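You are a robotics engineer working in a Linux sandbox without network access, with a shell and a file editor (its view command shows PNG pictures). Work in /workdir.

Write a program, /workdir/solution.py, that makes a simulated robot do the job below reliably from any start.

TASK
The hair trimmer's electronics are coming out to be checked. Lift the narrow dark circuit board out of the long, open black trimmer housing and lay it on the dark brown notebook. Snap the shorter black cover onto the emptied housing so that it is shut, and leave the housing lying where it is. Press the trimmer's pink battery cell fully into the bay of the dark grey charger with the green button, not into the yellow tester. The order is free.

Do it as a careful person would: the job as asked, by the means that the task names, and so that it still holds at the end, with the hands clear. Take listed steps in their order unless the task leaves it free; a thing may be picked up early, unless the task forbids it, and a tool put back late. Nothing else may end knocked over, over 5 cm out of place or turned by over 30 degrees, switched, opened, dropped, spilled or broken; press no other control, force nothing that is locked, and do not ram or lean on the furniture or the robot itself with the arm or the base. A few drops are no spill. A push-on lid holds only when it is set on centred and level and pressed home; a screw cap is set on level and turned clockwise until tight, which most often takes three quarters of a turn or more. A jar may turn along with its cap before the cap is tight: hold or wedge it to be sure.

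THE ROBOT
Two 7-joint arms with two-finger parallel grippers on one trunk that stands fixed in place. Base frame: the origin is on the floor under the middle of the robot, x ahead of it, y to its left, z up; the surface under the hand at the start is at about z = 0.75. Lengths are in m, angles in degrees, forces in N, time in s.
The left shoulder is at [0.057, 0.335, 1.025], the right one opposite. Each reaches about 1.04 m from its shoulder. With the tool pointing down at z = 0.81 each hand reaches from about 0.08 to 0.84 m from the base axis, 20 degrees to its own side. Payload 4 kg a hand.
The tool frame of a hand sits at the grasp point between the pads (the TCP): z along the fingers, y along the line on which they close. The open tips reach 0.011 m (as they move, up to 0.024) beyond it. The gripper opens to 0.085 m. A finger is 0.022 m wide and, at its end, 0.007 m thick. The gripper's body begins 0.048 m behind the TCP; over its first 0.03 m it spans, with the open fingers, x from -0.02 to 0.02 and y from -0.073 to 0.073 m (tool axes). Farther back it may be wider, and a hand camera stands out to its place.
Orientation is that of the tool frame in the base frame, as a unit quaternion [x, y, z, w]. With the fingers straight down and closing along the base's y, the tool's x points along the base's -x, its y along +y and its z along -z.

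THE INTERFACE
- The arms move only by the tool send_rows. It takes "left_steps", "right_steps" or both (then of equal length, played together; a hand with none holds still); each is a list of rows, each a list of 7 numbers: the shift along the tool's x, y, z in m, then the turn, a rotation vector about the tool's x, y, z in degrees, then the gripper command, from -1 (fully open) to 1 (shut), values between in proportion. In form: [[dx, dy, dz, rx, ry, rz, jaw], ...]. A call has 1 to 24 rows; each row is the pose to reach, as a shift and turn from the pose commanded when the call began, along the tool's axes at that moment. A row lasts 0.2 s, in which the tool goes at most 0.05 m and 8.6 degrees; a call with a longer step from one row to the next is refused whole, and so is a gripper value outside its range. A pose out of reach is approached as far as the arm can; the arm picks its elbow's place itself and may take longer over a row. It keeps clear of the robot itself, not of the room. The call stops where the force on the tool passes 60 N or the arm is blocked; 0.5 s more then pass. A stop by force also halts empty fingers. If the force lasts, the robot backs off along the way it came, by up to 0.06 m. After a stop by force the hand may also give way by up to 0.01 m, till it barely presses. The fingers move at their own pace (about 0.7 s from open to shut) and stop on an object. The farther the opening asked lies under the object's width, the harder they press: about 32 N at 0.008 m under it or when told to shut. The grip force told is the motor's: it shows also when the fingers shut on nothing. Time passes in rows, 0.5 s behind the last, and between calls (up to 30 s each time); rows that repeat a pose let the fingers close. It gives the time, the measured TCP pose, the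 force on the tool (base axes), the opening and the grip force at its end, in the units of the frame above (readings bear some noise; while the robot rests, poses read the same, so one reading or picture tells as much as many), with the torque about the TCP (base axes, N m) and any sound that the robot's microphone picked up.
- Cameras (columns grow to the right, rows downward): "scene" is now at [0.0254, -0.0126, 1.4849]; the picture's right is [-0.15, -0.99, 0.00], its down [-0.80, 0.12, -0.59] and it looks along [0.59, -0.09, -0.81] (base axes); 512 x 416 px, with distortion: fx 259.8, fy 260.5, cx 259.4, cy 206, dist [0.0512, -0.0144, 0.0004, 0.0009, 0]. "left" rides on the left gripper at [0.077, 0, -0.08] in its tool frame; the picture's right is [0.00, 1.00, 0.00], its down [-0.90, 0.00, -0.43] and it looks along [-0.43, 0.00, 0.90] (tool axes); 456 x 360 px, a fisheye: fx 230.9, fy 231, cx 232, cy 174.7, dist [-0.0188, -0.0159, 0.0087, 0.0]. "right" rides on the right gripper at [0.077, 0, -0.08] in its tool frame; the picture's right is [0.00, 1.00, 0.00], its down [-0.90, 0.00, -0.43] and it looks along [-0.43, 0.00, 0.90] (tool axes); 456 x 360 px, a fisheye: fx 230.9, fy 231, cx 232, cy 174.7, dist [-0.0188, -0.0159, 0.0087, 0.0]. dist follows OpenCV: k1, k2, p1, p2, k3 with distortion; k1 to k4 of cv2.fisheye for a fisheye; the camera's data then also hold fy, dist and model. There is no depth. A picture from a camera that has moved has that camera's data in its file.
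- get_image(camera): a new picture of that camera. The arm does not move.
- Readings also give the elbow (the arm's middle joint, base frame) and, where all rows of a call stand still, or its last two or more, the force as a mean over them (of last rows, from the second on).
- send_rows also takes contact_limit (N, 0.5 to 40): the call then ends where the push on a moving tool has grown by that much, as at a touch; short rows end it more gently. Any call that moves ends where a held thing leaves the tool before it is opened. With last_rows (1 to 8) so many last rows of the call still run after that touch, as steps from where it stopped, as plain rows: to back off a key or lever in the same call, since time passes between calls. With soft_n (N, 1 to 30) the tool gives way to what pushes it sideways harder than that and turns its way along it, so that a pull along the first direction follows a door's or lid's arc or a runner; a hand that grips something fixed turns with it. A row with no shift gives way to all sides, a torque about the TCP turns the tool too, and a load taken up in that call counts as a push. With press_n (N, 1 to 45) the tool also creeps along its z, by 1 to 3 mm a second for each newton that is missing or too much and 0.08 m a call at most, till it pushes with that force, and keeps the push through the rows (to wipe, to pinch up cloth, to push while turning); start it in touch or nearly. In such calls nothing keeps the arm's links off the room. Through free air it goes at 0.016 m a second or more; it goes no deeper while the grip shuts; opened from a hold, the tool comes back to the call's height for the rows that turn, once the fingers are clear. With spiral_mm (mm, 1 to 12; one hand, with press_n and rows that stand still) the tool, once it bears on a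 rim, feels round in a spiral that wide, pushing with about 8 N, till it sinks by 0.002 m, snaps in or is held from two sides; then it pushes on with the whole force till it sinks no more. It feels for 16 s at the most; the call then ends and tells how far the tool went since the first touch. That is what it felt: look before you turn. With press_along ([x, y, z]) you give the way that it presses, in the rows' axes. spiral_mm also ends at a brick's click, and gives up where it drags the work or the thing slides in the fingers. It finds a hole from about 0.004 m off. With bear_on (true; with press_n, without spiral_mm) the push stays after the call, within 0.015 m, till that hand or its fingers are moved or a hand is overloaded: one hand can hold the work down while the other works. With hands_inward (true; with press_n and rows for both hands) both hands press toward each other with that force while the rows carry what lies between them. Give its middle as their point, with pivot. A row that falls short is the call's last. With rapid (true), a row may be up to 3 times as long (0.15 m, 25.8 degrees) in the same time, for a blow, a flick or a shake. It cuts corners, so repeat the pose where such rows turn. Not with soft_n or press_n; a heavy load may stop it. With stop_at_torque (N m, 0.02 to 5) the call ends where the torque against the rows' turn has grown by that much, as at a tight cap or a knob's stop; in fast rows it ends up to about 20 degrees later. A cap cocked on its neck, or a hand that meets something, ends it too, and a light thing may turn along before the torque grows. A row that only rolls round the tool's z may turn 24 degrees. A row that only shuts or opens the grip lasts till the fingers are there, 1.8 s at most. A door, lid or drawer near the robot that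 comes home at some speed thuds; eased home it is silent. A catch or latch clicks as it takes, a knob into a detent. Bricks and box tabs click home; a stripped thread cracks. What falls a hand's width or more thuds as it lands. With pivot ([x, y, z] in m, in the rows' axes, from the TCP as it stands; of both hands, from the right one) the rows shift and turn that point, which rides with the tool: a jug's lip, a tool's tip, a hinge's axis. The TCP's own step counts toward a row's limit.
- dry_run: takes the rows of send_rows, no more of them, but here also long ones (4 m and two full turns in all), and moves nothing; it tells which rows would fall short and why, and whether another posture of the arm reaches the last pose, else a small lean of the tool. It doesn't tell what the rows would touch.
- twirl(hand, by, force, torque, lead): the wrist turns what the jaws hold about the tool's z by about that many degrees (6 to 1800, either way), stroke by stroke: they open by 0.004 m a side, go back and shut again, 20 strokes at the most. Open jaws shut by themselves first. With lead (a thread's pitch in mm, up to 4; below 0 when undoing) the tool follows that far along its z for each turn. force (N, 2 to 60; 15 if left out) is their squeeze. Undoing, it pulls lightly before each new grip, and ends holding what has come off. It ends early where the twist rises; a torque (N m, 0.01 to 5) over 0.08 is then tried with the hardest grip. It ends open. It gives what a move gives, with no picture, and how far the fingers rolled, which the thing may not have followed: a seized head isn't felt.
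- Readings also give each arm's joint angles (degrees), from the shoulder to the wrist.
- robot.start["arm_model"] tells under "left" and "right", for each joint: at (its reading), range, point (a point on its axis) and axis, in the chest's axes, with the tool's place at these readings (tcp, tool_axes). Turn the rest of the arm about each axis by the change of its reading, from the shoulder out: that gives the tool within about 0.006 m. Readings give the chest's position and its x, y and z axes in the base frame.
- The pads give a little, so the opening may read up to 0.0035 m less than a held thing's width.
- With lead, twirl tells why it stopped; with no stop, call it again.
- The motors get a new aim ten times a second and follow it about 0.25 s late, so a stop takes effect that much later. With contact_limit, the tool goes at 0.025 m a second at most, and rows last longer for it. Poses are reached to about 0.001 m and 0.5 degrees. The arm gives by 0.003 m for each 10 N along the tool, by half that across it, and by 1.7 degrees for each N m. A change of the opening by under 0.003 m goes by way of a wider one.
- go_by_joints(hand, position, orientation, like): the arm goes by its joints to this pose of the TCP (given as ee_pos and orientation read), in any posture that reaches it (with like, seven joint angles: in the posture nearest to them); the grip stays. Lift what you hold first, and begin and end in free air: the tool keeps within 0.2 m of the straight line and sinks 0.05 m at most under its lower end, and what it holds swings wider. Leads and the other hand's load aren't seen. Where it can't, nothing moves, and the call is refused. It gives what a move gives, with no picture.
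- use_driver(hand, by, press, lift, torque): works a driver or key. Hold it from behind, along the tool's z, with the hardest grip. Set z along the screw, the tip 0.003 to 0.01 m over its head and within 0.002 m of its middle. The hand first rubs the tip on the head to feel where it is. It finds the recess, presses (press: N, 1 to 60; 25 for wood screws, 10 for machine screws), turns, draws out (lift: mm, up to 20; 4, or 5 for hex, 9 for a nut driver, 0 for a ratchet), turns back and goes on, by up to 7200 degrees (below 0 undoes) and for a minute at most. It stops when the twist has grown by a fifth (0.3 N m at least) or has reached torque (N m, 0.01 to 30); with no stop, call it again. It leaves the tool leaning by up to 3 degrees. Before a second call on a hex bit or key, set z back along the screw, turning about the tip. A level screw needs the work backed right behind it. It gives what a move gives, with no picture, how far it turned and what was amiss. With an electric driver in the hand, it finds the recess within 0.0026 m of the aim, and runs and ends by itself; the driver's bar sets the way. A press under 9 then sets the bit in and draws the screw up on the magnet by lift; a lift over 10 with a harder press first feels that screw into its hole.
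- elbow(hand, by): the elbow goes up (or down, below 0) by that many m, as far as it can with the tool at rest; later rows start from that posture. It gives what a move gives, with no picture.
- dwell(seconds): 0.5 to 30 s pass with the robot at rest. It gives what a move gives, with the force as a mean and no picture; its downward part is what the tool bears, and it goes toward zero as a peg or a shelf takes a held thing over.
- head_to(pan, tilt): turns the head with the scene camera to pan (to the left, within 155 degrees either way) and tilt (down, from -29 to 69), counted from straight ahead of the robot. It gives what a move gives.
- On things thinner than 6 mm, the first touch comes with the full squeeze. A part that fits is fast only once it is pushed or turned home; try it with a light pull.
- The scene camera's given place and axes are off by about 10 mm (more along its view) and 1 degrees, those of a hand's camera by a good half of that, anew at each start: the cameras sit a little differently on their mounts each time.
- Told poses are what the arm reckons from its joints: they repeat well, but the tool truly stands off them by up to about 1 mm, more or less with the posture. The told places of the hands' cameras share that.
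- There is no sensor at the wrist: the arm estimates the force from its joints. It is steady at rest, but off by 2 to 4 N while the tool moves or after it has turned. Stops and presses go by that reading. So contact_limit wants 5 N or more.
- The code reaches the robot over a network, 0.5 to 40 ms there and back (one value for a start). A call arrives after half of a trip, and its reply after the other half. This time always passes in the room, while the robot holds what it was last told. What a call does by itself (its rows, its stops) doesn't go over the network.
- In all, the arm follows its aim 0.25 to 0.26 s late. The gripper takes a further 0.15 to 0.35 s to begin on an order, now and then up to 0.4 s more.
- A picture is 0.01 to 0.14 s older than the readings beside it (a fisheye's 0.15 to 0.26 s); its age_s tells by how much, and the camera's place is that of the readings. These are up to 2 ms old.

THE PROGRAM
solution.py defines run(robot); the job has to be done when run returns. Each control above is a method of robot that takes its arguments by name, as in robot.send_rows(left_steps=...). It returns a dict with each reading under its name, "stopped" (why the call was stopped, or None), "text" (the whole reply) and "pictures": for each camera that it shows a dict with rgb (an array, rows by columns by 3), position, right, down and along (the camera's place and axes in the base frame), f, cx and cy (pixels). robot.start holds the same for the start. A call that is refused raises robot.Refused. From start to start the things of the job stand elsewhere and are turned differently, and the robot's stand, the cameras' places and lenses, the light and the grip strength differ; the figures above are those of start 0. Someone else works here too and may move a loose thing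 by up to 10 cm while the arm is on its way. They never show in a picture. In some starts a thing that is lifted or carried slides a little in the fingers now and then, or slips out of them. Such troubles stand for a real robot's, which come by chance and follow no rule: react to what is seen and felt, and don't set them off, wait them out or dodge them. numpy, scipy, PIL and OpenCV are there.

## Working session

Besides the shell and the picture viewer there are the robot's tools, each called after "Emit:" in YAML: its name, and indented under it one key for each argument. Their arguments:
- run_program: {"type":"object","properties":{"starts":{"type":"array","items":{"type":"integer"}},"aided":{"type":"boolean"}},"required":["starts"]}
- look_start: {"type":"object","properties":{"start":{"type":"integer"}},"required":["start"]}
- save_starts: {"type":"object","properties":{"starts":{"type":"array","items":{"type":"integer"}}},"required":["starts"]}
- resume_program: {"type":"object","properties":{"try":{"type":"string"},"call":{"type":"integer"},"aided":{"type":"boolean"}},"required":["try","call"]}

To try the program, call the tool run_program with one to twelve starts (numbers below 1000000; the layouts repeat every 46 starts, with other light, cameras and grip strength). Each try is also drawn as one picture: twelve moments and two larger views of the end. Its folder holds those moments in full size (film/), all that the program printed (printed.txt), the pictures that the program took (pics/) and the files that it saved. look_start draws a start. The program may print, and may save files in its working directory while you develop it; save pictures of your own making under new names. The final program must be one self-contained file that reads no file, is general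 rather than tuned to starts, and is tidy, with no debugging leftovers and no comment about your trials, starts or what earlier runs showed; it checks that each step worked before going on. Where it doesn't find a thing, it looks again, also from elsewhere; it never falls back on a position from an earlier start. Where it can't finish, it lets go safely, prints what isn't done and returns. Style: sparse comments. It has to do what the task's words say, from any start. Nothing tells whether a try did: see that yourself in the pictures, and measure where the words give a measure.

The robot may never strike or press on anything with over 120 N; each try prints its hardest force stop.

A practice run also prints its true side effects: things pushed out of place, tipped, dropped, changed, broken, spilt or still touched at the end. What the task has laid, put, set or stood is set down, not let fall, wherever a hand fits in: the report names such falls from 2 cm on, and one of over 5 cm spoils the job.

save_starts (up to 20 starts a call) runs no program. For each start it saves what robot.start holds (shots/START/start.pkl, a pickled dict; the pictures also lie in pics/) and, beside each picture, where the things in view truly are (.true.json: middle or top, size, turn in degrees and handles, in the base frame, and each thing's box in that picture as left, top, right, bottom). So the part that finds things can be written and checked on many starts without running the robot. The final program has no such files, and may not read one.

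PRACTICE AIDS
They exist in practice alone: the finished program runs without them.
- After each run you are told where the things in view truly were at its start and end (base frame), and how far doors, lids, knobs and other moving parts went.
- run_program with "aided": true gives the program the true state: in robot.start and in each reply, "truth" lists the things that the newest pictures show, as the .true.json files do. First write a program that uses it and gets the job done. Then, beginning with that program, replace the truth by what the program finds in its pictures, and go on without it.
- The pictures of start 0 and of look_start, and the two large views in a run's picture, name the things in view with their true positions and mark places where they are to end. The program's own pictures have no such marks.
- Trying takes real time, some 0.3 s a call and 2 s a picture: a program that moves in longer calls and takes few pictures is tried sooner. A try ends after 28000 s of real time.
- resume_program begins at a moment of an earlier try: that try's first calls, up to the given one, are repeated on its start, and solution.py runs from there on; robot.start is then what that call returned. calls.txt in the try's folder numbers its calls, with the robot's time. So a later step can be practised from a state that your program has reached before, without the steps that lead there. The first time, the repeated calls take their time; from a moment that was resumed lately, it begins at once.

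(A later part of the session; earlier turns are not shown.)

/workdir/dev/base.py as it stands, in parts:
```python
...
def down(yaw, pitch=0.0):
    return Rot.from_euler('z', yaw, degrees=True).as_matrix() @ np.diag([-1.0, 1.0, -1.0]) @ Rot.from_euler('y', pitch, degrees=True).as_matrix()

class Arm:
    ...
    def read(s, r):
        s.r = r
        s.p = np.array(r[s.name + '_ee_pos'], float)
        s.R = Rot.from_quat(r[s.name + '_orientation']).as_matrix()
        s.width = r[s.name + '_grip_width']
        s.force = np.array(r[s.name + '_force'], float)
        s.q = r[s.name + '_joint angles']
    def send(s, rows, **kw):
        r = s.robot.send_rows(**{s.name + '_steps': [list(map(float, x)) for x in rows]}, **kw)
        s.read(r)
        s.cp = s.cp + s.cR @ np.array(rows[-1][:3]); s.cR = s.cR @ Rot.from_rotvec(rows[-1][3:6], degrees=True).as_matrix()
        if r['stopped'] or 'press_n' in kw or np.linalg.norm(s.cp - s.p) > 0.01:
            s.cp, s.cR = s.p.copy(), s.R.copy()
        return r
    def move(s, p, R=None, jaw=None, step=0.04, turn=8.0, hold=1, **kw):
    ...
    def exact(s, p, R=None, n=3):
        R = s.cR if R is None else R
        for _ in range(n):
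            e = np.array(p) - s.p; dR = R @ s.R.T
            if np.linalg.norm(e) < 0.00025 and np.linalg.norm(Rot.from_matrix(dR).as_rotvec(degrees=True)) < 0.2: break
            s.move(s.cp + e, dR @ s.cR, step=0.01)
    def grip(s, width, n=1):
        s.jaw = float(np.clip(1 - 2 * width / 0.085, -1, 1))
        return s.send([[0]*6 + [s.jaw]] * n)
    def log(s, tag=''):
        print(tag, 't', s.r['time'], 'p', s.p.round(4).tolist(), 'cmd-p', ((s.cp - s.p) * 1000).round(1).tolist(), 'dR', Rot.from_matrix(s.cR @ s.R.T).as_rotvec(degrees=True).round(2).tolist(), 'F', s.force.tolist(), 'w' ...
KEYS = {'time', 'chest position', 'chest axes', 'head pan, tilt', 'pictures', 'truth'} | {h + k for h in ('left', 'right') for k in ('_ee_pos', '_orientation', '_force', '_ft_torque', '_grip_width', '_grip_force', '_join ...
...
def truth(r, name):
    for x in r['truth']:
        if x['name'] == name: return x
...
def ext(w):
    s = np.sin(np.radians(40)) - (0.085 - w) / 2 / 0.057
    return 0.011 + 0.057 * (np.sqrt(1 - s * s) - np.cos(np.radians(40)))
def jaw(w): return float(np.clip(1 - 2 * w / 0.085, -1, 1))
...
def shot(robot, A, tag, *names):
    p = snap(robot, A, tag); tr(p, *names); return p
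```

View /workdir/dev/a.png

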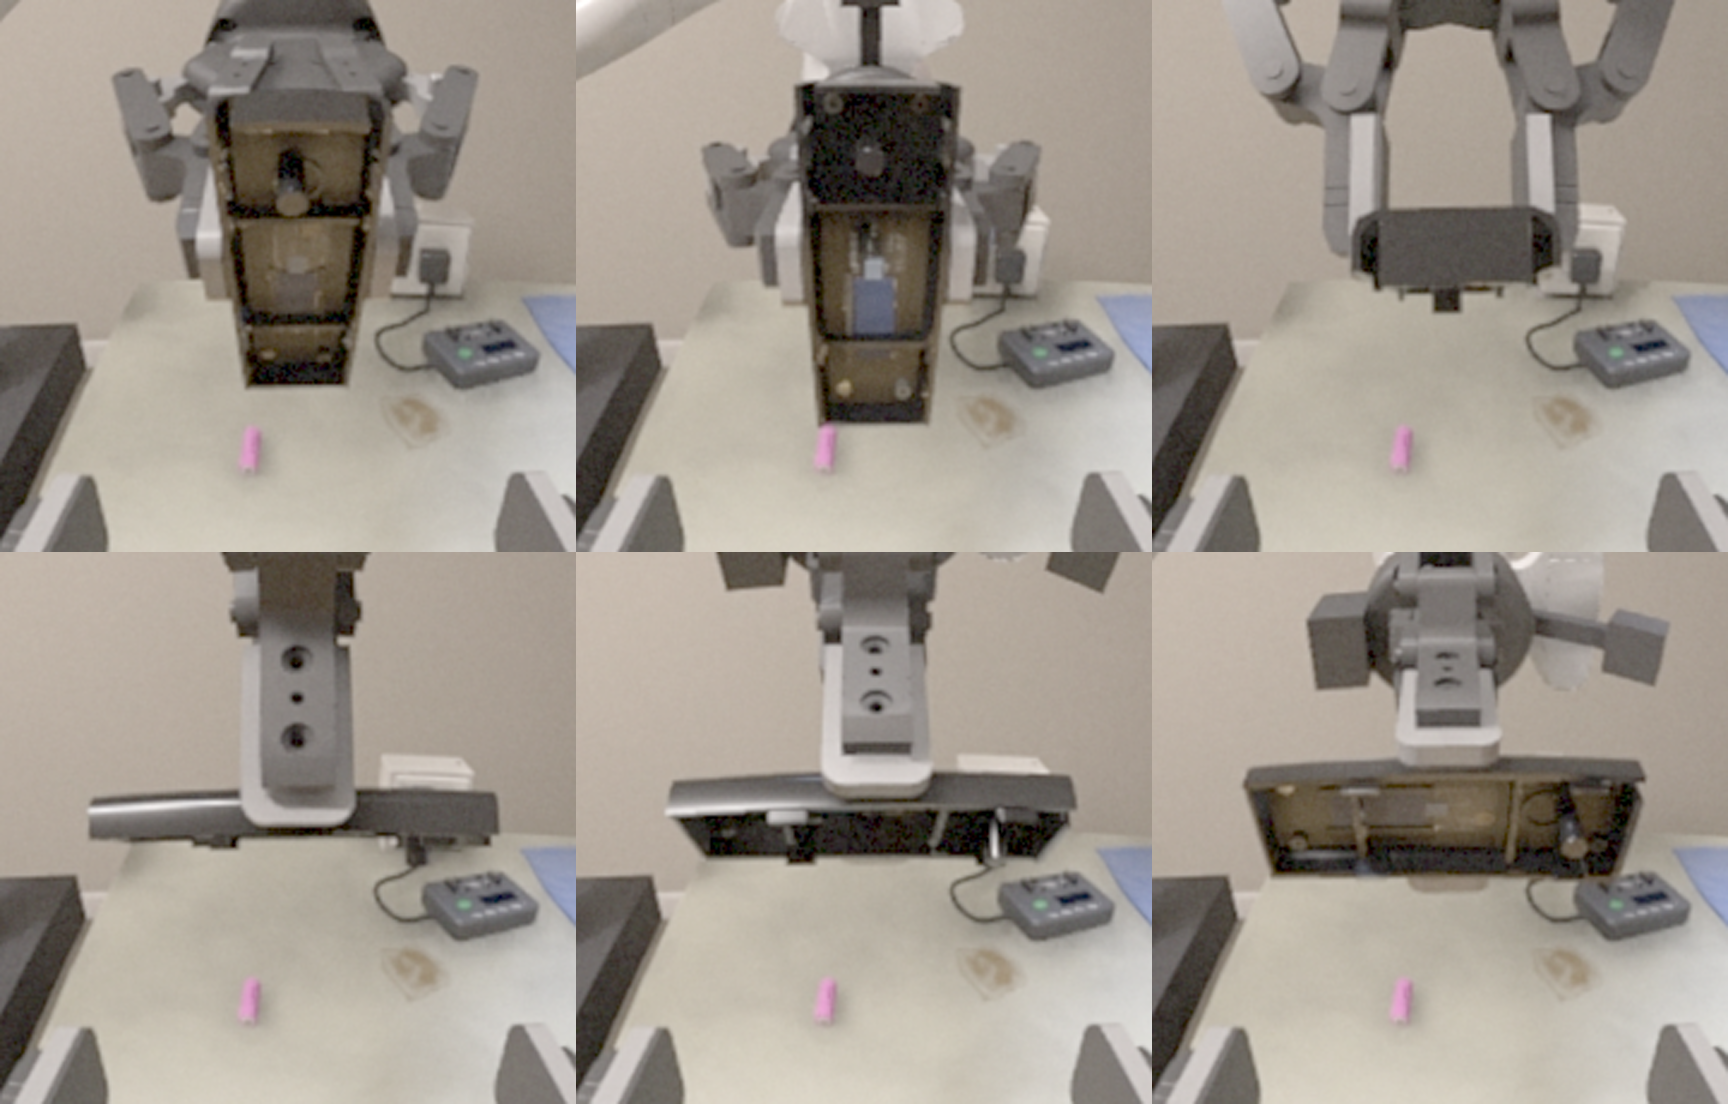

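```bash
cd /workdir && cat > dev/e5.py <<'E'
def run(robot):
    L = Arm(robot, 'left'); R = Arm(robot, 'right'); L.jaw = 1
    P = np.array([0.3706, 0.0218, 0.764 + 0.0245])
    Rg = down(89.2)
    L.move(P + [0, 0, 0.03], Rg, hold=2)
    L.move(P + [0, 0, 0.008], hold=2); L.exact(P + [0, 0, 0.008], Rg); L.log('above')
    shot(robot, L, 'above', 'trimmer cover', 'trimmer housing')
    L.move(L.cp + [0, 0, -0.012], step=0.001, contact_limit=6); L.log('touch')
    shot(robot, L, 'touch', 'trimmer cover', 'trimmer housing')
    for f in (8, 15, 25, 35):
        L.send([[0] * 6 + [1]] * 8, press_n=f); L.log('press %d' % f)
        shot(robot, L, 'press', 'trimmer cover', 'trimmer housing')
    L.move(L.cp + [0, 0, 0.012], step=0.002); L.log('pull')
    shot(robot, L, 'pull', 'trimmer cover', 'trimmer housing')
E
cat dev/base.py dev/e5.py > solution.py
```

```text
(no output)
```

Emit:
resume_program:
  try: "runs/008_start0"
  call: 46
  aided: true

```text
start 0: the program ran to its end; ended at 74 s after 18 calls; force stops 0; side effects: housing is still touched; housing/cap is still touched; picture: runs/010_start0/film.png
truly, at the start (base frame, m): circuit board middle [0.37, 0.022, 0.76], turned 90.0 degrees; dark notebook middle [0.391, -0.351, 0.755], turned 134.0 degrees; trimmer housing middle [0.37, 0.001, 0.757], turned 90.0 degrees; battery cell middle [0.386, 0.233, 0.757], turned -93.0 degrees; cell charger bay top [0.601, 0.378, 0.774], turned 18.0 degrees; contact cleaner nozzle middle [0.584, -0.366, 0.964], slid to -0.0 (shut 0.0, open 0.003); charger button middle [0.581, 0.341, 0.775], slid to -0.0 (shut 0.0, open 0.001); contact cleaner can middle [0.584, -0.358, 0.853], turned 90.0 degrees; computer mouse middle [0.585, -0.2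, 0.772], turned 174.0 degrees; cell charger cord middle [0.538, 0.401, 0.763]; cell charger middle [0.606, 0.362, 0.768], turned 18.0 degrees; cell charger plug middle [0.575, 0.477, 0.806], turned 0.0 degrees; flux tin lid middle [0.584, -0.098, 0.768], turned 90.0 degrees; stubby screwdriver middle [0.518, -0.26, 0.766], turned 95.0 degrees; flux brush middle [0.518, -0.103, 0.754], turned -92.0 degrees; flux tin middle [0.584, -0.098, 0.761], turned 90.0 degrees
truly, at the end (base frame, m): circuit board middle [0.389, -0.353, 0.77], turned 45.0 degrees; dark notebook middle [0.391, -0.351, 0.755], turned 134.0 degrees; trimmer housing middle [0.371, 0.0, 0.757], turned 90.0 degrees; battery cell middle [0.386, 0.233, 0.757], turned -93.0 degrees; cell charger bay top [0.601, 0.378, 0.774], turned 18.0 degrees; trimmer cover middle [0.371, 0.007, 0.769], turned 89.0 degrees; trimmer power button middle [0.369, -0.022, 0.77], slid to -0.0 (shut 0.0, open 0.001); motor spring clip middle [0.384, -0.045, 0.758], slid to -0.0006 (shut -0.001, open 0.001); flux brush middle [0.518, -0.103, 0.754], turned -92.0 degrees; notebook cover middle [0.391, -0.351, 0.761], turned to -0.0 degrees (shut 0.0, open 178.0); brass wool pot middle [0.584, -0.018, 0.766], turned 90.0 degrees; flux tin lid middle [0.584, -0.098, 0.768], turned 90.0 degrees; contact cleaner nozzle middle [0.584, -0.366, 0.964], slid to -0.0 (shut 0.0, open 0.003); flux tin middle [0.584, -0.098, 0.761], turned 90.0 degrees; stubby screwdriver middle [0.518, -0.26, 0.766], turned 95.0 degrees; contact cleaner can middle [0.584, -0.358, 0.853], turned 90.0 degrees
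truly, parts that move: contact cleaner nozzle slides from 0 (shut) to 3 (open) mm: -0 at the start, -0 to -0 on the way, -0 at the end; charger button slides from 0 (shut) to 1 (open) mm: -0 at the start, -0 to -0 on the way, -0 at the end; trimmer power button slides from 0 (shut) to 1 (open) mm: -0 at the start, -0 to -0 on the way, -0 at the end; notebook cover turns from 0 (shut) to 178 (open) degrees: -0 at the start, -0 to -0 on the way, -0 at the end; motor spring clip slides from -1 (shut) to 1 (open) mm: -0.6 at the start, -0.6 to -0.6 on the way, -0.6 at the end; soldering iron button slides from 0 (shut) to 1 (open) mm: -0 at the start, -0 to -0 on the way, -0 at the end
above t 60.8 p [0.3705, 0.0214, 0.7963] cmd-p [-0.5, 0.8, -0.3] dR [0.16, -0.0, 0.2] F [-1.8, -1.0, 1.2] w 0.032 31.9 
   T trimmer cover [0.37, 0.009, 0.773] 89.0 1 
   T trimmer housing [0.37, 0.001, 0.757] 90.0 0 
touch t 63.2 p [0.3699, 0.0211, 0.7926] cmd-p [0.0, 0.0, 0.0] dR [0.0, 0.0, 0.0] F [0.4, 0.7, 0.5] w 0.032 32.0 stopped in row 9 (left hand): the force on the tool changed by as much as was asked; the commanded pose now lies on the row's line, as far along as the tool got stopped in row 9 (left hand): the force on the tool changed by as much as was asked; the commanded pose now lies on the row's line, as far along as the tool got
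   T trimmer cover [0.37, 0.009, 0.77] 89.0 1 
   T trimmer housing [0.37, 0.001, 0.757] 90.0 0 
press 8 t 65.4 p [0.3708, 0.0211, 0.7921] cmd-p [0.0, 0.0, 0.0] dR [0.0, 0.0, 0.0] F [-1.1, -0.2, 8.0] w 0.032 31.8 
   T trimmer cover [0.37, 0.009, 0.77] 89.0 1 
   T trimmer housing [0.37, 0.001, 0.757] 90.0 0 
press 15 t 67.5 p [0.3709, 0.0206, 0.7912] cmd-p [0.0, 0.0, 0.0] dR [0.0, 0.0, 0.0] F [-1.4, 0.6, 13.9] w 0.032 32.0 
   T trimmer cover [0.371, 0.008, 0.769] 89.0 2 
   T trimmer housing [0.37, 0.001, 0.757] 90.0 0 
press 25 t 69.7 p [0.3711, 0.0198, 0.7881] cmd-p [0.0, 0.0, 0.0] dR [0.0, 0.0, 0.0] F [-3.5, 2.1, 25.8] w 0.032 31.5 
   T trimmer cover [0.371, 0.007, 0.768] 89.0 3 
   T trimmer housing [0.37, 0.0, 0.757] 90.0 0 
press 35 t 71.9 p [0.3713, 0.0195, 0.7868] cmd-p [0.0, 0.0, 0.0] dR [0.0, 0.0, 0.0] F [-4.8, 4.3, 35.1] w 0.032 32.0 
   T trimmer cover [0.371, 0.007, 0.769] 89.0 3 
   T trimmer housing [0.371, 0.0, 0.757] 90.0 0 
pull t 74.1 p [0.3714, 0.0194, 0.787] cmd-p [0.0, 0.0, 0.0] dR [0.0, 0.0, 0.0] F [-0.6, -1.3, 9.4] w 0.032 31.9 
   T trimmer cover [0.371, 0.007, 0.769] 89.0 3 
   T trimmer housing [0.371, 0.0, 0.757] 90.0 0
```

View /workdir/dev/a.png

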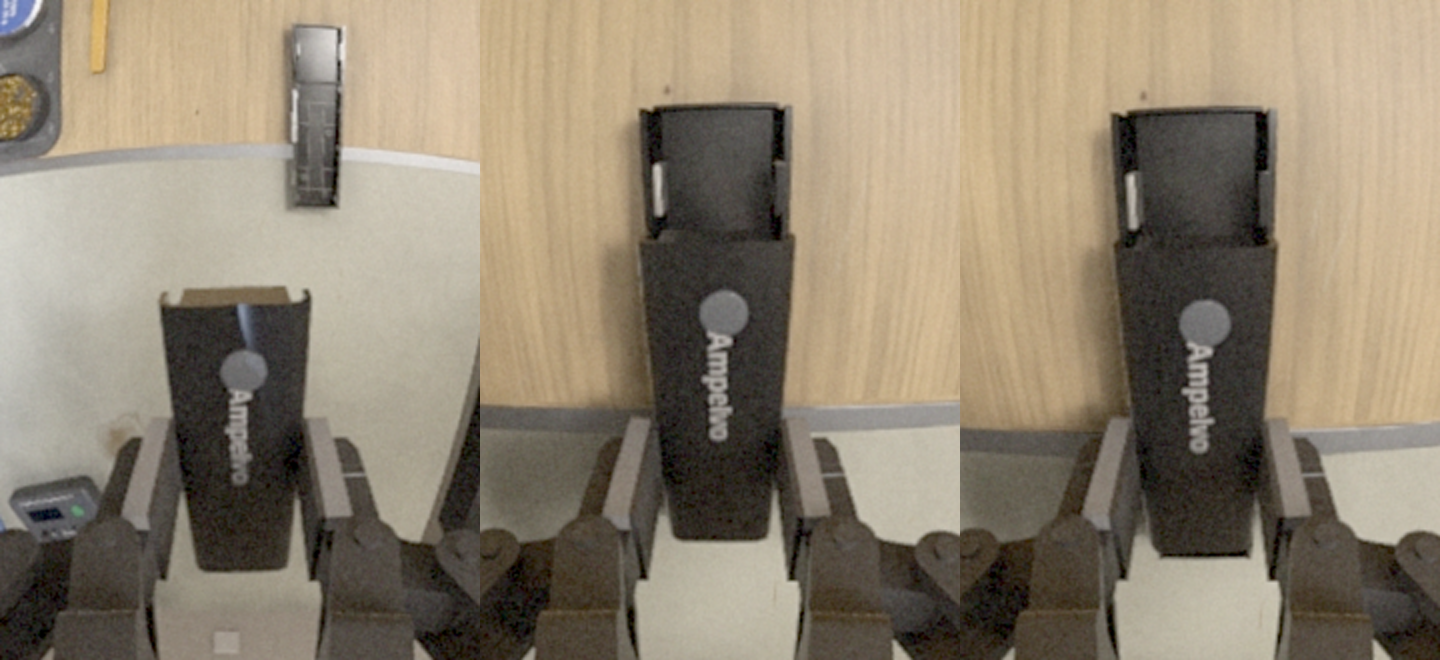

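```bash
cd /workdir && python3 - <<'E'
s=open('dev/base.py').read()
s=s.replace("""        if r['stopped'] or 'press_n' in kw or np.linalg.norm(s.cp - s.p) > 0.01:
            s.cp, s.cR = s.p.copy(), s.R.copy()
""","""        if r['stopped'] or np.linalg.norm(s.cp - s.p) > 0.02:
            s.cp, s.cR = s.p.copy(), s.R.copy()
""").replace("s.r['stopped'] or '', ","").replace("*[l for l","*[l[:110] for l")
open('dev/base.py','w').write(s)
E
cat > dev/e5.py <<'E'
def run(robot):
    L = Arm(robot, 'left'); R = Arm(robot, 'right'); L.jaw = 1
    P = np.array([0.3706, 0.0218, 0.764 + 0.0245])
    Rg = down(89.2)
    L.move(P + [0, 0, 0.03], Rg, hold=2)
    L.move(P + [0, 0, 0.012], hold=2)
    p = shot(robot, L, 'above', 'trimmer cover', 'trimmer housing'); L.log()
    c = truth(p, 'trimmer cover')['centre']
    P[1] = L.p[1] + 0.023 - c[1]; P[2] = L.p[2] + 0.7655 - c[2]
    Rg = down(89.8)
    L.exact(P + [0, 0, 0.006], Rg); L.log('above')
    shot(robot, L, 'above', 'trimmer cover', 'trimmer housing')
    for i in range(9):
        L.move(L.cp + [0, 0, -0.002], step=0.001, hold=2); L.log('down')
        shot(robot, L, 'touch', 'trimmer cover', 'trimmer housing')
    L.move(L.cp + [0, 0, 0.025], step=0.002); L.log('pull')
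    shot(robot, L, 'pull', 'trimmer cover', 'trimmer housing')
E
cat dev/base.py dev/e5.py > solution.py
```

```text
(no output)
```

Emit:
resume_program:
  try: "runs/008_start0"
  call: 46
  aided: true

```text
start 0: the program ran to its end; ended at 79 s after 27 calls; force stops 0; side effects: housing/cap is still touched; picture: runs/011_start0/film.png
truly, at the start (base frame, m): circuit board middle [0.37, 0.022, 0.76], turned 90.0 degrees; dark notebook middle [0.391, -0.351, 0.755], turned 134.0 degrees; trimmer housing middle [0.37, 0.001, 0.757], turned 90.0 degrees; battery cell middle [0.386, 0.233, 0.757], turned -93.0 degrees; cell charger bay top [0.601, 0.378, 0.774], turned 18.0 degrees; contact cleaner nozzle middle [0.584, -0.366, 0.964], slid to -0.0 (shut 0.0, open 0.003); charger button middle [0.581, 0.341, 0.775], slid to -0.0 (shut 0.0, open 0.001); contact cleaner can middle [0.584, -0.358, 0.853], turned 90.0 degrees; computer mouse middle [0.585, -0.2, 0.772], turned 174.0 degrees; cell charger cord middle [0.538, 0.401, 0.763]; cell charger middle [0.606, 0.362, 0.768], turned 18.0 degrees; cell charger plug middle [0.575, 0.477, 0.806], turned 0.0 degrees; flux tin lid middle [0.584, -0.098, 0.768], turned 90.0 degrees; stubby screwdriver middle [0.518, -0.26, 0.766], turned 95.0 degrees; flux brush middle [0.518, -0.103, 0.754], turned -92.0 degrees; flux tin middle [0.584, -0.098, 0.761], turned 90.0 degrees
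truly, at the end (base frame, m): circuit board middle [0.389, -0.353, 0.77], turned 45.0 degrees; dark notebook middle [0.391, -0.351, 0.755], turned 134.0 degrees; trimmer housing middle [0.37, 0.002, 0.768], turned 90.0 degrees; battery cell middle [0.386, 0.233, 0.757], turned -93.0 degrees; cell charger bay top [0.601, 0.378, 0.774], turned 18.0 degrees; trimmer cover middle [0.371, 0.024, 0.779], turned 90.0 degrees; trimmer power button middle [0.369, -0.005, 0.779], slid to -0.0 (shut 0.0, open 0.001); motor spring clip middle [0.384, -0.043, 0.769], slid to -0.0006 (shut -0.001, open 0.001); flux brush middle [0.518, -0.103, 0.754], turned -92.0 degrees; notebook cover middle [0.391, -0.351, 0.761], turned to -0.0 degrees (shut 0.0, open 178.0); brass wool pot middle [0.584, -0.018, 0.766], turned 90.0 degrees; contact cleaner nozzle middle [0.584, -0.366, 0.964], slid to -0.0 (shut 0.0, open 0.003); flux tin lid middle [0.584, -0.098, 0.768], turned 90.0 degrees; flux tin middle [0.584, -0.098, 0.761], turned 90.0 degrees; stubby screwdriver middle [0.518, -0.26, 0.766], turned 95.0 degrees; contact cleaner can middle [0.584, -0.358, 0.853], turned 90.0 degrees
truly, parts that move: contact cleaner nozzle slides from 0 (shut) to 3 (open) mm: -0 at the start, -0 to -0 on the way, -0 at the end; charger button slides from 0 (shut) to 1 (open) mm: -0 at the start, -0 to -0 on the way, -0 at the end; trimmer power button slides from 0 (shut) to 1 (open) mm: -0 at the start, -0 to -0 on the way, -0 at the end; notebook cover turns from 0 (shut) to 178 (open) degrees: -0 at the start, -0 to -0 on the way, -0 at the end; motor spring clip slides from -1 (shut) to 1 (open) mm: -0.6 at the start, -0.6 to -0.6 on the way, -0.6 at the end; soldering iron button slides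 from 0 (shut) to 1 (open) mm: -0 at the start, -0 to -0 on the way, -0 at the end
 0.8009] cmd-p [0.1, 0.6, -0.4] dR [0.08, 0.08, 0.17] F [-1.5, -1.4, 1.4] w 0.0324 32.1
above t 60.9 p [0.3705, 0.0222, 0.7923] cmd-p [-0.1, 0.5, -0.2] dR [0.32, -0.16, 0.06] F [-1.9, -1.1, 0.9] w 0.0324 31.7
   T trimmer cover [0.37, 0.023, 0.771] 90.0 1 
   T trimmer housing [0.371, 0.002, 0.757] 89.0 0 
down t 62.5 p [0.3705, 0.0221, 0.7909] cmd-p [-0.1, 0.6, -0.8] dR [0.41, -0.08, 0.06] F [-2.4, -1.5, 2.9] w 0.0324 32.5
   T trimmer cover [0.37, 0.023, 0.77] 90.0 1 
   T trimmer housing [0.37, 0.0, 0.757] 90.0 0 
down t 64.0 p [0.3706, 0.0222, 0.7903] cmd-p [-0.2, 0.5, -2.2] dR [0.24, -0.24, 0.06] F [-1.9, -1.2, 6.6] w 0.0324 31.4
   T trimmer cover [0.37, 0.023, 0.769] 90.0 1 
   T trimmer housing [0.37, 0.001, 0.757] 90.0 1 
down t 65.6 p [0.3709, 0.0219, 0.79] cmd-p [-0.5, 0.8, -3.9] dR [0.24, -0.24, 0.06] F [-3.0, -0.7, 9.8] w 0.0324 31.4
   T trimmer cover [0.371, 0.023, 0.769] 90.0 1 
   T trimmer housing [0.37, 0.0, 0.757] 90.0 0 
down t 67.2 p [0.3708, 0.0215, 0.7896] cmd-p [-0.4, 1.2, -5.5] dR [0.32, -0.32, 0.06] F [-4.0, -1.2, 11.9] w 0.0324 31.5
   T trimmer cover [0.371, 0.022, 0.769] 90.0 1 
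   T trimmer housing [0.371, 0.0, 0.757] 90.0 0 
down t 68.8 p [0.371, 0.0216, 0.789] cmd-p [-0.6, 1.1, -6.9] dR [0.57, -0.24, 0.06] F [-3.5, -0.8, 14.4] w 0.0324 32.0 heard: snap
   T trimmer cover [0.371, 0.022, 0.768] 90.0 0 
   T trimmer housing [0.371, 0.0, 0.757] 90.0 0 
down t 70.3 p [0.3711, 0.0215, 0.7889] cmd-p [-0.7, 1.2, -8.8] dR [0.49, -0.16, 0.06] F [-4.7, 0.3, 18.6] w 0.0324 31.9
   T trimmer cover [0.371, 0.022, 0.768] 90.0 0 
   T trimmer housing [0.371, 0.0, 0.757] 90.0 0 
down t 71.9 p [0.3711, 0.0214, 0.7888] cmd-p [-0.7, 1.3, -10.7] dR [0.65, -0.0, -0.02] F [-4.1, 1.9, 22.5] w 0.0324 31.7
   T trimmer cover [0.371, 0.022, 0.768] 90.0 0 
   T trimmer housing [0.371, 0.0, 0.757] 90.0 0 
down t 73.5 p [0.3711, 0.0212, 0.7883] cmd-p [-0.7, 1.5, -12.2] dR [0.81, 0.16, -0.02] F [-4.7, 2.6, 25.7] w 0.0324 31.4
   T trimmer cover [0.371, 0.022, 0.768] 90.0 0 
   T trimmer housing [0.371, 0.0, 0.757] 90.0 0 
down t 75.1 p [0.3714, 0.0211, 0.7875] cmd-p [-1.0, 1.6, -13.4] dR [0.81, 0.16, -0.02] F [-5.6, 2.7, 28.5] w 0.0324 31.7
   T trimmer cover [0.371, 0.022, 0.768] 90.0 0 
   T trimmer housing [0.371, 0.0, 0.757] 90.0 0 
pull t 78.5 p [0.3709, 0.0228, 0.7987] cmd-p [-0.5, -0.1, 0.4] dR [0.24, -0.08, -0.02] F [-2.1, -2.8, -0.8] w 0.0324 31.9
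   T trimmer cover [0.371, 0.024, 0.779] 90.0 1 
   T trimmer housing [0.37, 0.002, 0.768] 90.0 1
```

```bash
cd /workdir && cat > dev/e6.py <<'E'
def run(robot):
    L = Arm(robot, 'left'); R = Arm(robot, 'right')
    t = truth(robot.start, 'battery cell'); c = np.array(t['centre']); b = truth(robot.start, 'cell charger bay'); B = np.array(b['top'])
    yaw = t['yaw'] + 180
    P = c + [0, 0, ext(0.014) - 0.0035]
    L.move(P + [0, 0, 0.06], down(yaw), jaw=jaw(0.035), hold=2)
    L.move(P, step=0.015); L.exact(P); L.log('cell'); shot(robot, L, 'cell', 'battery cell')
    L.grip(0, 3); L.log('grip')
    L.move(P + [0, 0, 0.10], step=0.02)
    shot(robot, L, 'cell', 'battery cell'); L.log()
    Rg = down(b['yaw'] + 180)
    Q = B + [0, 0, 0.007 + ext(0.014) - 0.0035]
    L.move(Q + [0, 0, 0.06], Rg, hold=2)
    L.move(Q + [0, 0, 0.018], hold=2)
    p = shot(robot, L, 'above', 'battery cell', 'cell charger bay'); L.log()
    c = np.array(truth(p, 'battery cell')['centre'])
    if np.linalg.norm(c[:2] - B[:2]) > 0.002: Q[:2] = L.p[:2] + B[:2] - c[:2]
    L.exact(Q + [0, 0, 0.016], Rg)
    for i in range(12):
        L.move(L.cp + [0, 0, -0.002], step=0.001, hold=2); L.log('down')
        shot(robot, L, 'touch', 'battery cell', 'cell charger spring contact')
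    L.move(L.cp + [0, 0, 0.005]); L.log('ease')
    L.grip(0.024, 2); L.move(L.cp + [0, 0, 0.03], hold=2)
    shot(robot, L, 'touch', 'battery cell', 'cell charger spring contact', 'cell charger bay')
    L.grip(0, 2)
    L.move(B + [0, 0, 0.014 + 0.024 + 0.003], hold=2)
    for i in range(7):
        L.move(L.cp + [0, 0, -0.002], step=0.001, hold=2); L.log('down')
        shot(robot, L, 'touch', 'battery cell', 'cell charger spring contact')
    L.move(L.cp + [0, 0, 0.05], jaw=-1, hold=2)
    shot(robot, L, 'touch', 'battery cell', 'cell charger spring contact', 'cell charger bay')
E
cat dev/base.py dev/e6.py > solution.py
```

```text
(no output)
```

Emit:
run_program:
  starts: [0]
  aided: true

```text
start 0: the program ran to its end; ended at 57 s after 61 calls; force stops 0; side effects: none; picture: runs/012_start0/film.png
truly, at the start (base frame, m): circuit board middle [0.37, 0.022, 0.76], turned 90.0 degrees; dark notebook middle [0.391, -0.351, 0.755], turned 134.0 degrees; trimmer housing middle [0.37, 0.001, 0.757], turned 90.0 degrees; battery cell middle [0.386, 0.233, 0.757], turned -93.0 degrees; cell charger bay top [0.601, 0.378, 0.774], turned 18.0 degrees; contact cleaner nozzle middle [0.584, -0.366, 0.964], slid to -0.0 (shut 0.0, open 0.003); charger button middle [0.581, 0.341, 0.775], slid to -0.0 (shut 0.0, open 0.001); contact cleaner can middle [0.584, -0.358, 0.853], turned 90.0 degrees; computer mouse middle [0.585, -0.2, 0.772], turned 174.0 degrees; cell charger cord middle [0.538, 0.401, 0.763]; cell charger middle [0.606, 0.362, 0.768], turned 18.0 degrees; cell charger plug middle [0.575, 0.477, 0.806], turned 0.0 degrees; flux tin lid middle [0.584, -0.098, 0.768], turned 90.0 degrees; stubby screwdriver middle [0.518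, -0.26, 0.766], turned 95.0 degrees; flux brush middle [0.518, -0.103, 0.754], turned -92.0 degrees; flux tin middle [0.584, -0.098, 0.761], turned 90.0 degrees
truly, at the end (base frame, m): circuit board middle [0.37, 0.022, 0.76], turned 90.0 degrees; dark notebook middle [0.391, -0.351, 0.755], turned 134.0 degrees; trimmer housing middle [0.37, 0.001, 0.757], turned 90.0 degrees; battery cell middle [0.601, 0.378, 0.781], turned 18.0 degrees; cell charger bay top [0.601, 0.378, 0.774], turned 18.0 degrees; charger button middle [0.582, 0.341, 0.775], slid to -0.0 (shut 0.0, open 0.001); cell charger middle [0.606, 0.362, 0.768], turned 18.0 degrees; cell charger plug middle [0.575, 0.477, 0.806], turned 0.0 degrees; cell charger cord middle [0.538, 0.401, 0.763]; contact cleaner nozzle middle [0.584, -0.366, 0.964], slid to -0.0 (shut 0.0, open 0.003); microfibre cloth middle [0.807, 0.402, 0.753], its own corners [[0.918, 0.302, 0.753], [0.91, 0.506, 0.753], [0.704, 0.498, 0.753], [0.712, 0.294, 0.754]], 100% lying open; contact cleaner can middle [0.584, -0.358, 0.853], turned 90.0 degrees; computer mouse middle [0.585, -0.2, 0.772], turned 174.0 degrees; cell tester spring contact middle [0.689, 0.137, 0.772], slid to -0.0006 (shut -0.001, open 0.002); flux tin lid middle [0.584, -0.098, 0.768], turned 90.0 degrees; stubby screwdriver middle [0.518, -0.26, 0.766], turned 95.0 degrees
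truly, parts that move: contact cleaner nozzle slides from 0 (shut) to 3 (open) mm: -0 at the start, -0 to -0 on the way, -0 at the end; charger button slides from 0 (shut) to 1 (open) mm: -0 at the start, -0 to -0 on the way, -0 at the end; trimmer power button slides from 0 (shut) to 1 (open) mm: -0 at the start, -0 to -0 on the way, -0 at the end; circuit board spring contact slides from -1 (shut) to 2 (open) mm: -0.6 at the start, -0.6 to -0.6 on the way, -0.6 at the end; cell tester spring contact slides from -1 (shut) to 2 (open) mm: -0.6 at the start, -0.6 to -0.6 on the way, -0.6 at the end
01, 0.378, 0.79] 18.0 0 
down t 29.9 p [0.6006, 0.3783, 0.8044] cmd-p [0.4, -0.1, -0.1] dR [0.02, -0.11, 0.09] F [-1.6, -3.0, 3.9] w 0.014 31.7
   T battery cell [0.6, 0.378, 0.784] 18.0 0 
down t 31.5 p [0.6006, 0.3783, 0.8041] cmd-p [0.4, -0.1, -1.8] dR [0.13, -0.1, 0.22] F [-2.3, -3.0, 5.6] w 0.014 31.9
   T battery cell [0.601, 0.378, 0.783] 18.0 0 
down t 33.1 p [0.6006, 0.3783, 0.804] cmd-p [0.4, -0.1, -3.7] dR [0.11, 0.02, 0.22] F [-3.6, -2.8, 9.3] w 0.014 31.7
   T battery cell [0.601, 0.378, 0.783] 18.0 0 
down t 34.7 p [0.6006, 0.3783, 0.804] cmd-p [0.4, -0.1, -5.7] dR [0.1, 0.13, 0.22] F [-5.2, -2.5, 13.5] w 0.014 31.9
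   T battery cell [0.601, 0.378, 0.783] 18.0 0 
down t 36.3 p [0.6007, 0.3783, 0.8039] cmd-p [0.3, -0.1, -7.6] dR [-0.04, 0.23, 0.22] F [-6.4, -2.3, 16.8] w 0.014 31.8
   T battery cell [0.601, 0.378, 0.783] 18.0 0 
down t 37.9 p [0.6009, 0.3783, 0.8039] cmd-p [0.1, -0.1, -9.6] dR [-0.04, 0.23, 0.22] F [-7.4, -2.2, 20.1] w 0.014 31.9
   T battery cell [0.601, 0.378, 0.783] 18.0 0 
ease t 38.9 p [0.601, 0.3783, 0.804] cmd-p [-0.0, -0.1, -4.7] dR [0.1, 0.13, 0.22] F [-4.9, -2.4, 12.2] w 0.014 32.1
   T battery cell [0.601, 0.378, 0.783] 18.0 0 
   T cell charger bay [0.601, 0.378, 0.774] 18.0 None 
down t 45.8 p [0.6012, 0.3775, 0.8134] cmd-p [-0.2, 0.5, -0.4] dR [-0.04, 0.23, 0.22] F [-2.9, -3.0, 4.2] w 0.0 25.9
   T battery cell [0.601, 0.378, 0.783] 18.0 0 
down t 47.4 p [0.6012, 0.3778, 0.8112] cmd-p [-0.2, 0.2, -0.2] dR [-0.04, 0.23, 0.22] F [-2.3, -2.8, 2.3] w 0.0 25.6
   T battery cell [0.601, 0.378, 0.781] 18.0 1 
down t 49.0 p [0.6013, 0.3777, 0.8109] cmd-p [-0.3, 0.3, -1.9] dR [-0.04, 0.23, 0.22] F [-2.9, -2.5, 4.8] w 0.0 22.5
   T battery cell [0.601, 0.378, 0.781] 18.0 1 
down t 50.6 p [0.6015, 0.3775, 0.8107] cmd-p [-0.5, 0.5, -3.7] dR [-0.05, 0.34, 0.22] F [-4.2, -2.0, 8.9] w 0.0 22.0
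   T battery cell [0.601, 0.378, 0.781] 18.0 2 
down t 52.2 p [0.6014, 0.3774, 0.8107] cmd-p [-0.4, 0.6, -5.7] dR [0.04, 0.47, 0.33] F [-4.5, -4.1, 12.7] w 0.0 22.1
   T battery cell [0.601, 0.378, 0.781] 18.0 3 
down t 53.8 p [0.6015, 0.3775, 0.8107] cmd-p [-0.5, 0.5, -7.7] dR [0.04, 0.47, 0.33] F [-5.3, -3.4, 15.4] w 0.0 21.7
   T battery cell [0.601, 0.378, 0.781] 18.0 2 
down t 55.4 p [0.6016, 0.3775, 0.8107] cmd-p [-0.6, 0.5, -9.7] dR [0.04, 0.47, 0.33] F [-6.4, -3.2, 19.0] w 0.0 21.9
   T battery cell [0.601, 0.378, 0.781] 18.0 2 
   T battery cell [0.601, 0.378, 0.781] 18.0 2 
   T cell charger bay [0.601, 0.378, 0.774] 18.0 None
```

```bash
cd /workdir && cut -c1-170 runs/012_start0/printed.txt | sed 's/cmd-p/c/; s/dR \[[^]]*\]//' | tr -d '\n' | sed 's/\(down\|ease\|cell t\|grip\) /\n\1 /g; s/   T / /g; s/None None//g; s/cell charger spring contact/spr/g; s/battery cell/cell/g'
```

```text
cell t 7.5 p [0.3866, 0.2329, 0.7781] c [-0.1, -0.2, 0.2]  F [-1.5, -1.9, 0.9] w 0.0347 0.1 cell [0.386, 0.233, 0.757] -93.0 0 
grip t 9.2 p [0.3866, 0.2329, 0.7781] c [-0.1, -0.2, 0.2]  F [-1.6, -1.9, 1.2] w 0.014 31.8 cell [0.386, 0.233, 0.857] -93.0 0  t 11.0 p [0.3859, 0.233, 0.8775] c [0.1, 0.0, 0.3]  F [-1.0, -0.9, -0.2] w 0.014 31.8 cell [0.601, 0.378, 0.799] 18.0 0  cell charger bay [0.601, 0.378, 0.774] 18.0 None  t 16.1 p [0.6007, 0.3783, 0.8199] c [0.3, -0.3, -0.1]  F [-1.8, -2.4, 2.0] w 0.014 31.7
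down t 20.5 p [0.6009, 0.3784, 0.8166] c [0.1, -0.2, -0.3]  F [-1.3, -2.1, 1.3] w 0.014 32.5 cell [0.601, 0.378, 0.796] 18.0 1 
down t 22.1 p [0.6011, 0.3782, 0.8142] c [-0.1, 0.0, 0.1]  F [-1.5, -1.3, 0.7] w 0.014 31.8 cell [0.601, 0.378, 0.793] 18.0 1 
down t 23.6 p [0.6012, 0.3782, 0.8125] c [-0.2, 0.0, -0.2]  F [-0.9, -1.8, 2.3] w 0.014 32.4 cell [0.601, 0.378, 0.792] 18.0 1 
down t 25.2 p [0.6016, 0.3784, 0.8116] c [-0.6, -0.2, -1.3]  F [-3.0, -2.2, 5.4] w 0.014 31.8 cell [0.601, 0.378, 0.791] 18.0 1 
down t 26.8 p [0.6015, 0.3784, 0.8114] c [-0.5, -0.2, -3.1]  F [-3.8, -2.7, 7.7] w 0.014 31.5 cell [0.601, 0.378, 0.791] 18.0 0 
down t 28.4 p [0.6016, 0.3783, 0.8113] c [-0.6, -0.1, -5.0]  F [-4.8, -1.8, 10.5] w 0.014 32.3 cell [0.601, 0.378, 0.79] 18.0 0 
down t 29.9 p [0.6006, 0.3783, 0.8044] c [0.4, -0.1, -0.1]  F [-1.6, -3.0, 3.9] w 0.014 31.7 cell [0.6, 0.378, 0.784] 18.0 0 
down t 31.5 p [0.6006, 0.3783, 0.8041] c [0.4, -0.1, -1.8]  F [-2.3, -3.0, 5.6] w 0.014 31.9 cell [0.601, 0.378, 0.783] 18.0 0 
down t 33.1 p [0.6006, 0.3783, 0.804] c [0.4, -0.1, -3.7]  F [-3.6, -2.8, 9.3] w 0.014 31.7 cell [0.601, 0.378, 0.783] 18.0 0 
down t 34.7 p [0.6006, 0.3783, 0.804] c [0.4, -0.1, -5.7]  F [-5.2, -2.5, 13.5] w 0.014 31.9 cell [0.601, 0.378, 0.783] 18.0 0 
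down t 36.3 p [0.6007, 0.3783, 0.8039] c [0.3, -0.1, -7.6]  F [-6.4, -2.3, 16.8] w 0.014 31.8 cell [0.601, 0.378, 0.783] 18.0 0 
down t 37.9 p [0.6009, 0.3783, 0.8039] c [0.1, -0.1, -9.6]  F [-7.4, -2.2, 20.1] w 0.014 31.9 cell [0.601, 0.378, 0.783] 18.0 0 
ease t 38.9 p [0.601, 0.3783, 0.804] c [-0.0, -0.1, -4.7]  F [-4.9, -2.4, 12.2] w 0.014 32.1 cell [0.601, 0.378, 0.783] 18.0 0  cell charger bay [0.601, 0.378, 0.774] 18.0 None 
down t 45.8 p [0.6012, 0.3775, 0.8134] c [-0.2, 0.5, -0.4]  F [-2.9, -3.0, 4.2] w 0.0 25.9 cell [0.601, 0.378, 0.783] 18.0 0 
down t 47.4 p [0.6012, 0.3778, 0.8112] c [-0.2, 0.2, -0.2]  F [-2.3, -2.8, 2.3] w 0.0 25.6 cell [0.601, 0.378, 0.781] 18.0 1 
down t 49.0 p [0.6013, 0.3777, 0.8109] c [-0.3, 0.3, -1.9]  F [-2.9, -2.5, 4.8] w 0.0 22.5 cell [0.601, 0.378, 0.781] 18.0 1 
down t 50.6 p [0.6015, 0.3775, 0.8107] c [-0.5, 0.5, -3.7]  F [-4.2, -2.0, 8.9] w 0.0 22.0 cell [0.601, 0.378, 0.781] 18.0 2 
down t 52.2 p [0.6014, 0.3774, 0.8107] c [-0.4, 0.6, -5.7]  F [-4.5, -4.1, 12.7] w 0.0 22.1 cell [0.601, 0.378, 0.781] 18.0 3 
down t 53.8 p [0.6015, 0.3775, 0.8107] c [-0.5, 0.5, -7.7]  F [-5.3, -3.4, 15.4] w 0.0 21.7 cell [0.601, 0.378, 0.781] 18.0 2 
down t 55.4 p [0.6016, 0.3775, 0.8107] c [-0.6, 0.5, -9.7]  F [-6.4, -3.2, 19.0] w 0.0 21.9 cell [0.601, 0.378, 0.781] 18.0 2  cell [0.601, 0.378, 0.781] 18.0 2  cell charger bay [0.601, 0.378, 0.774] 18.0 None 
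```

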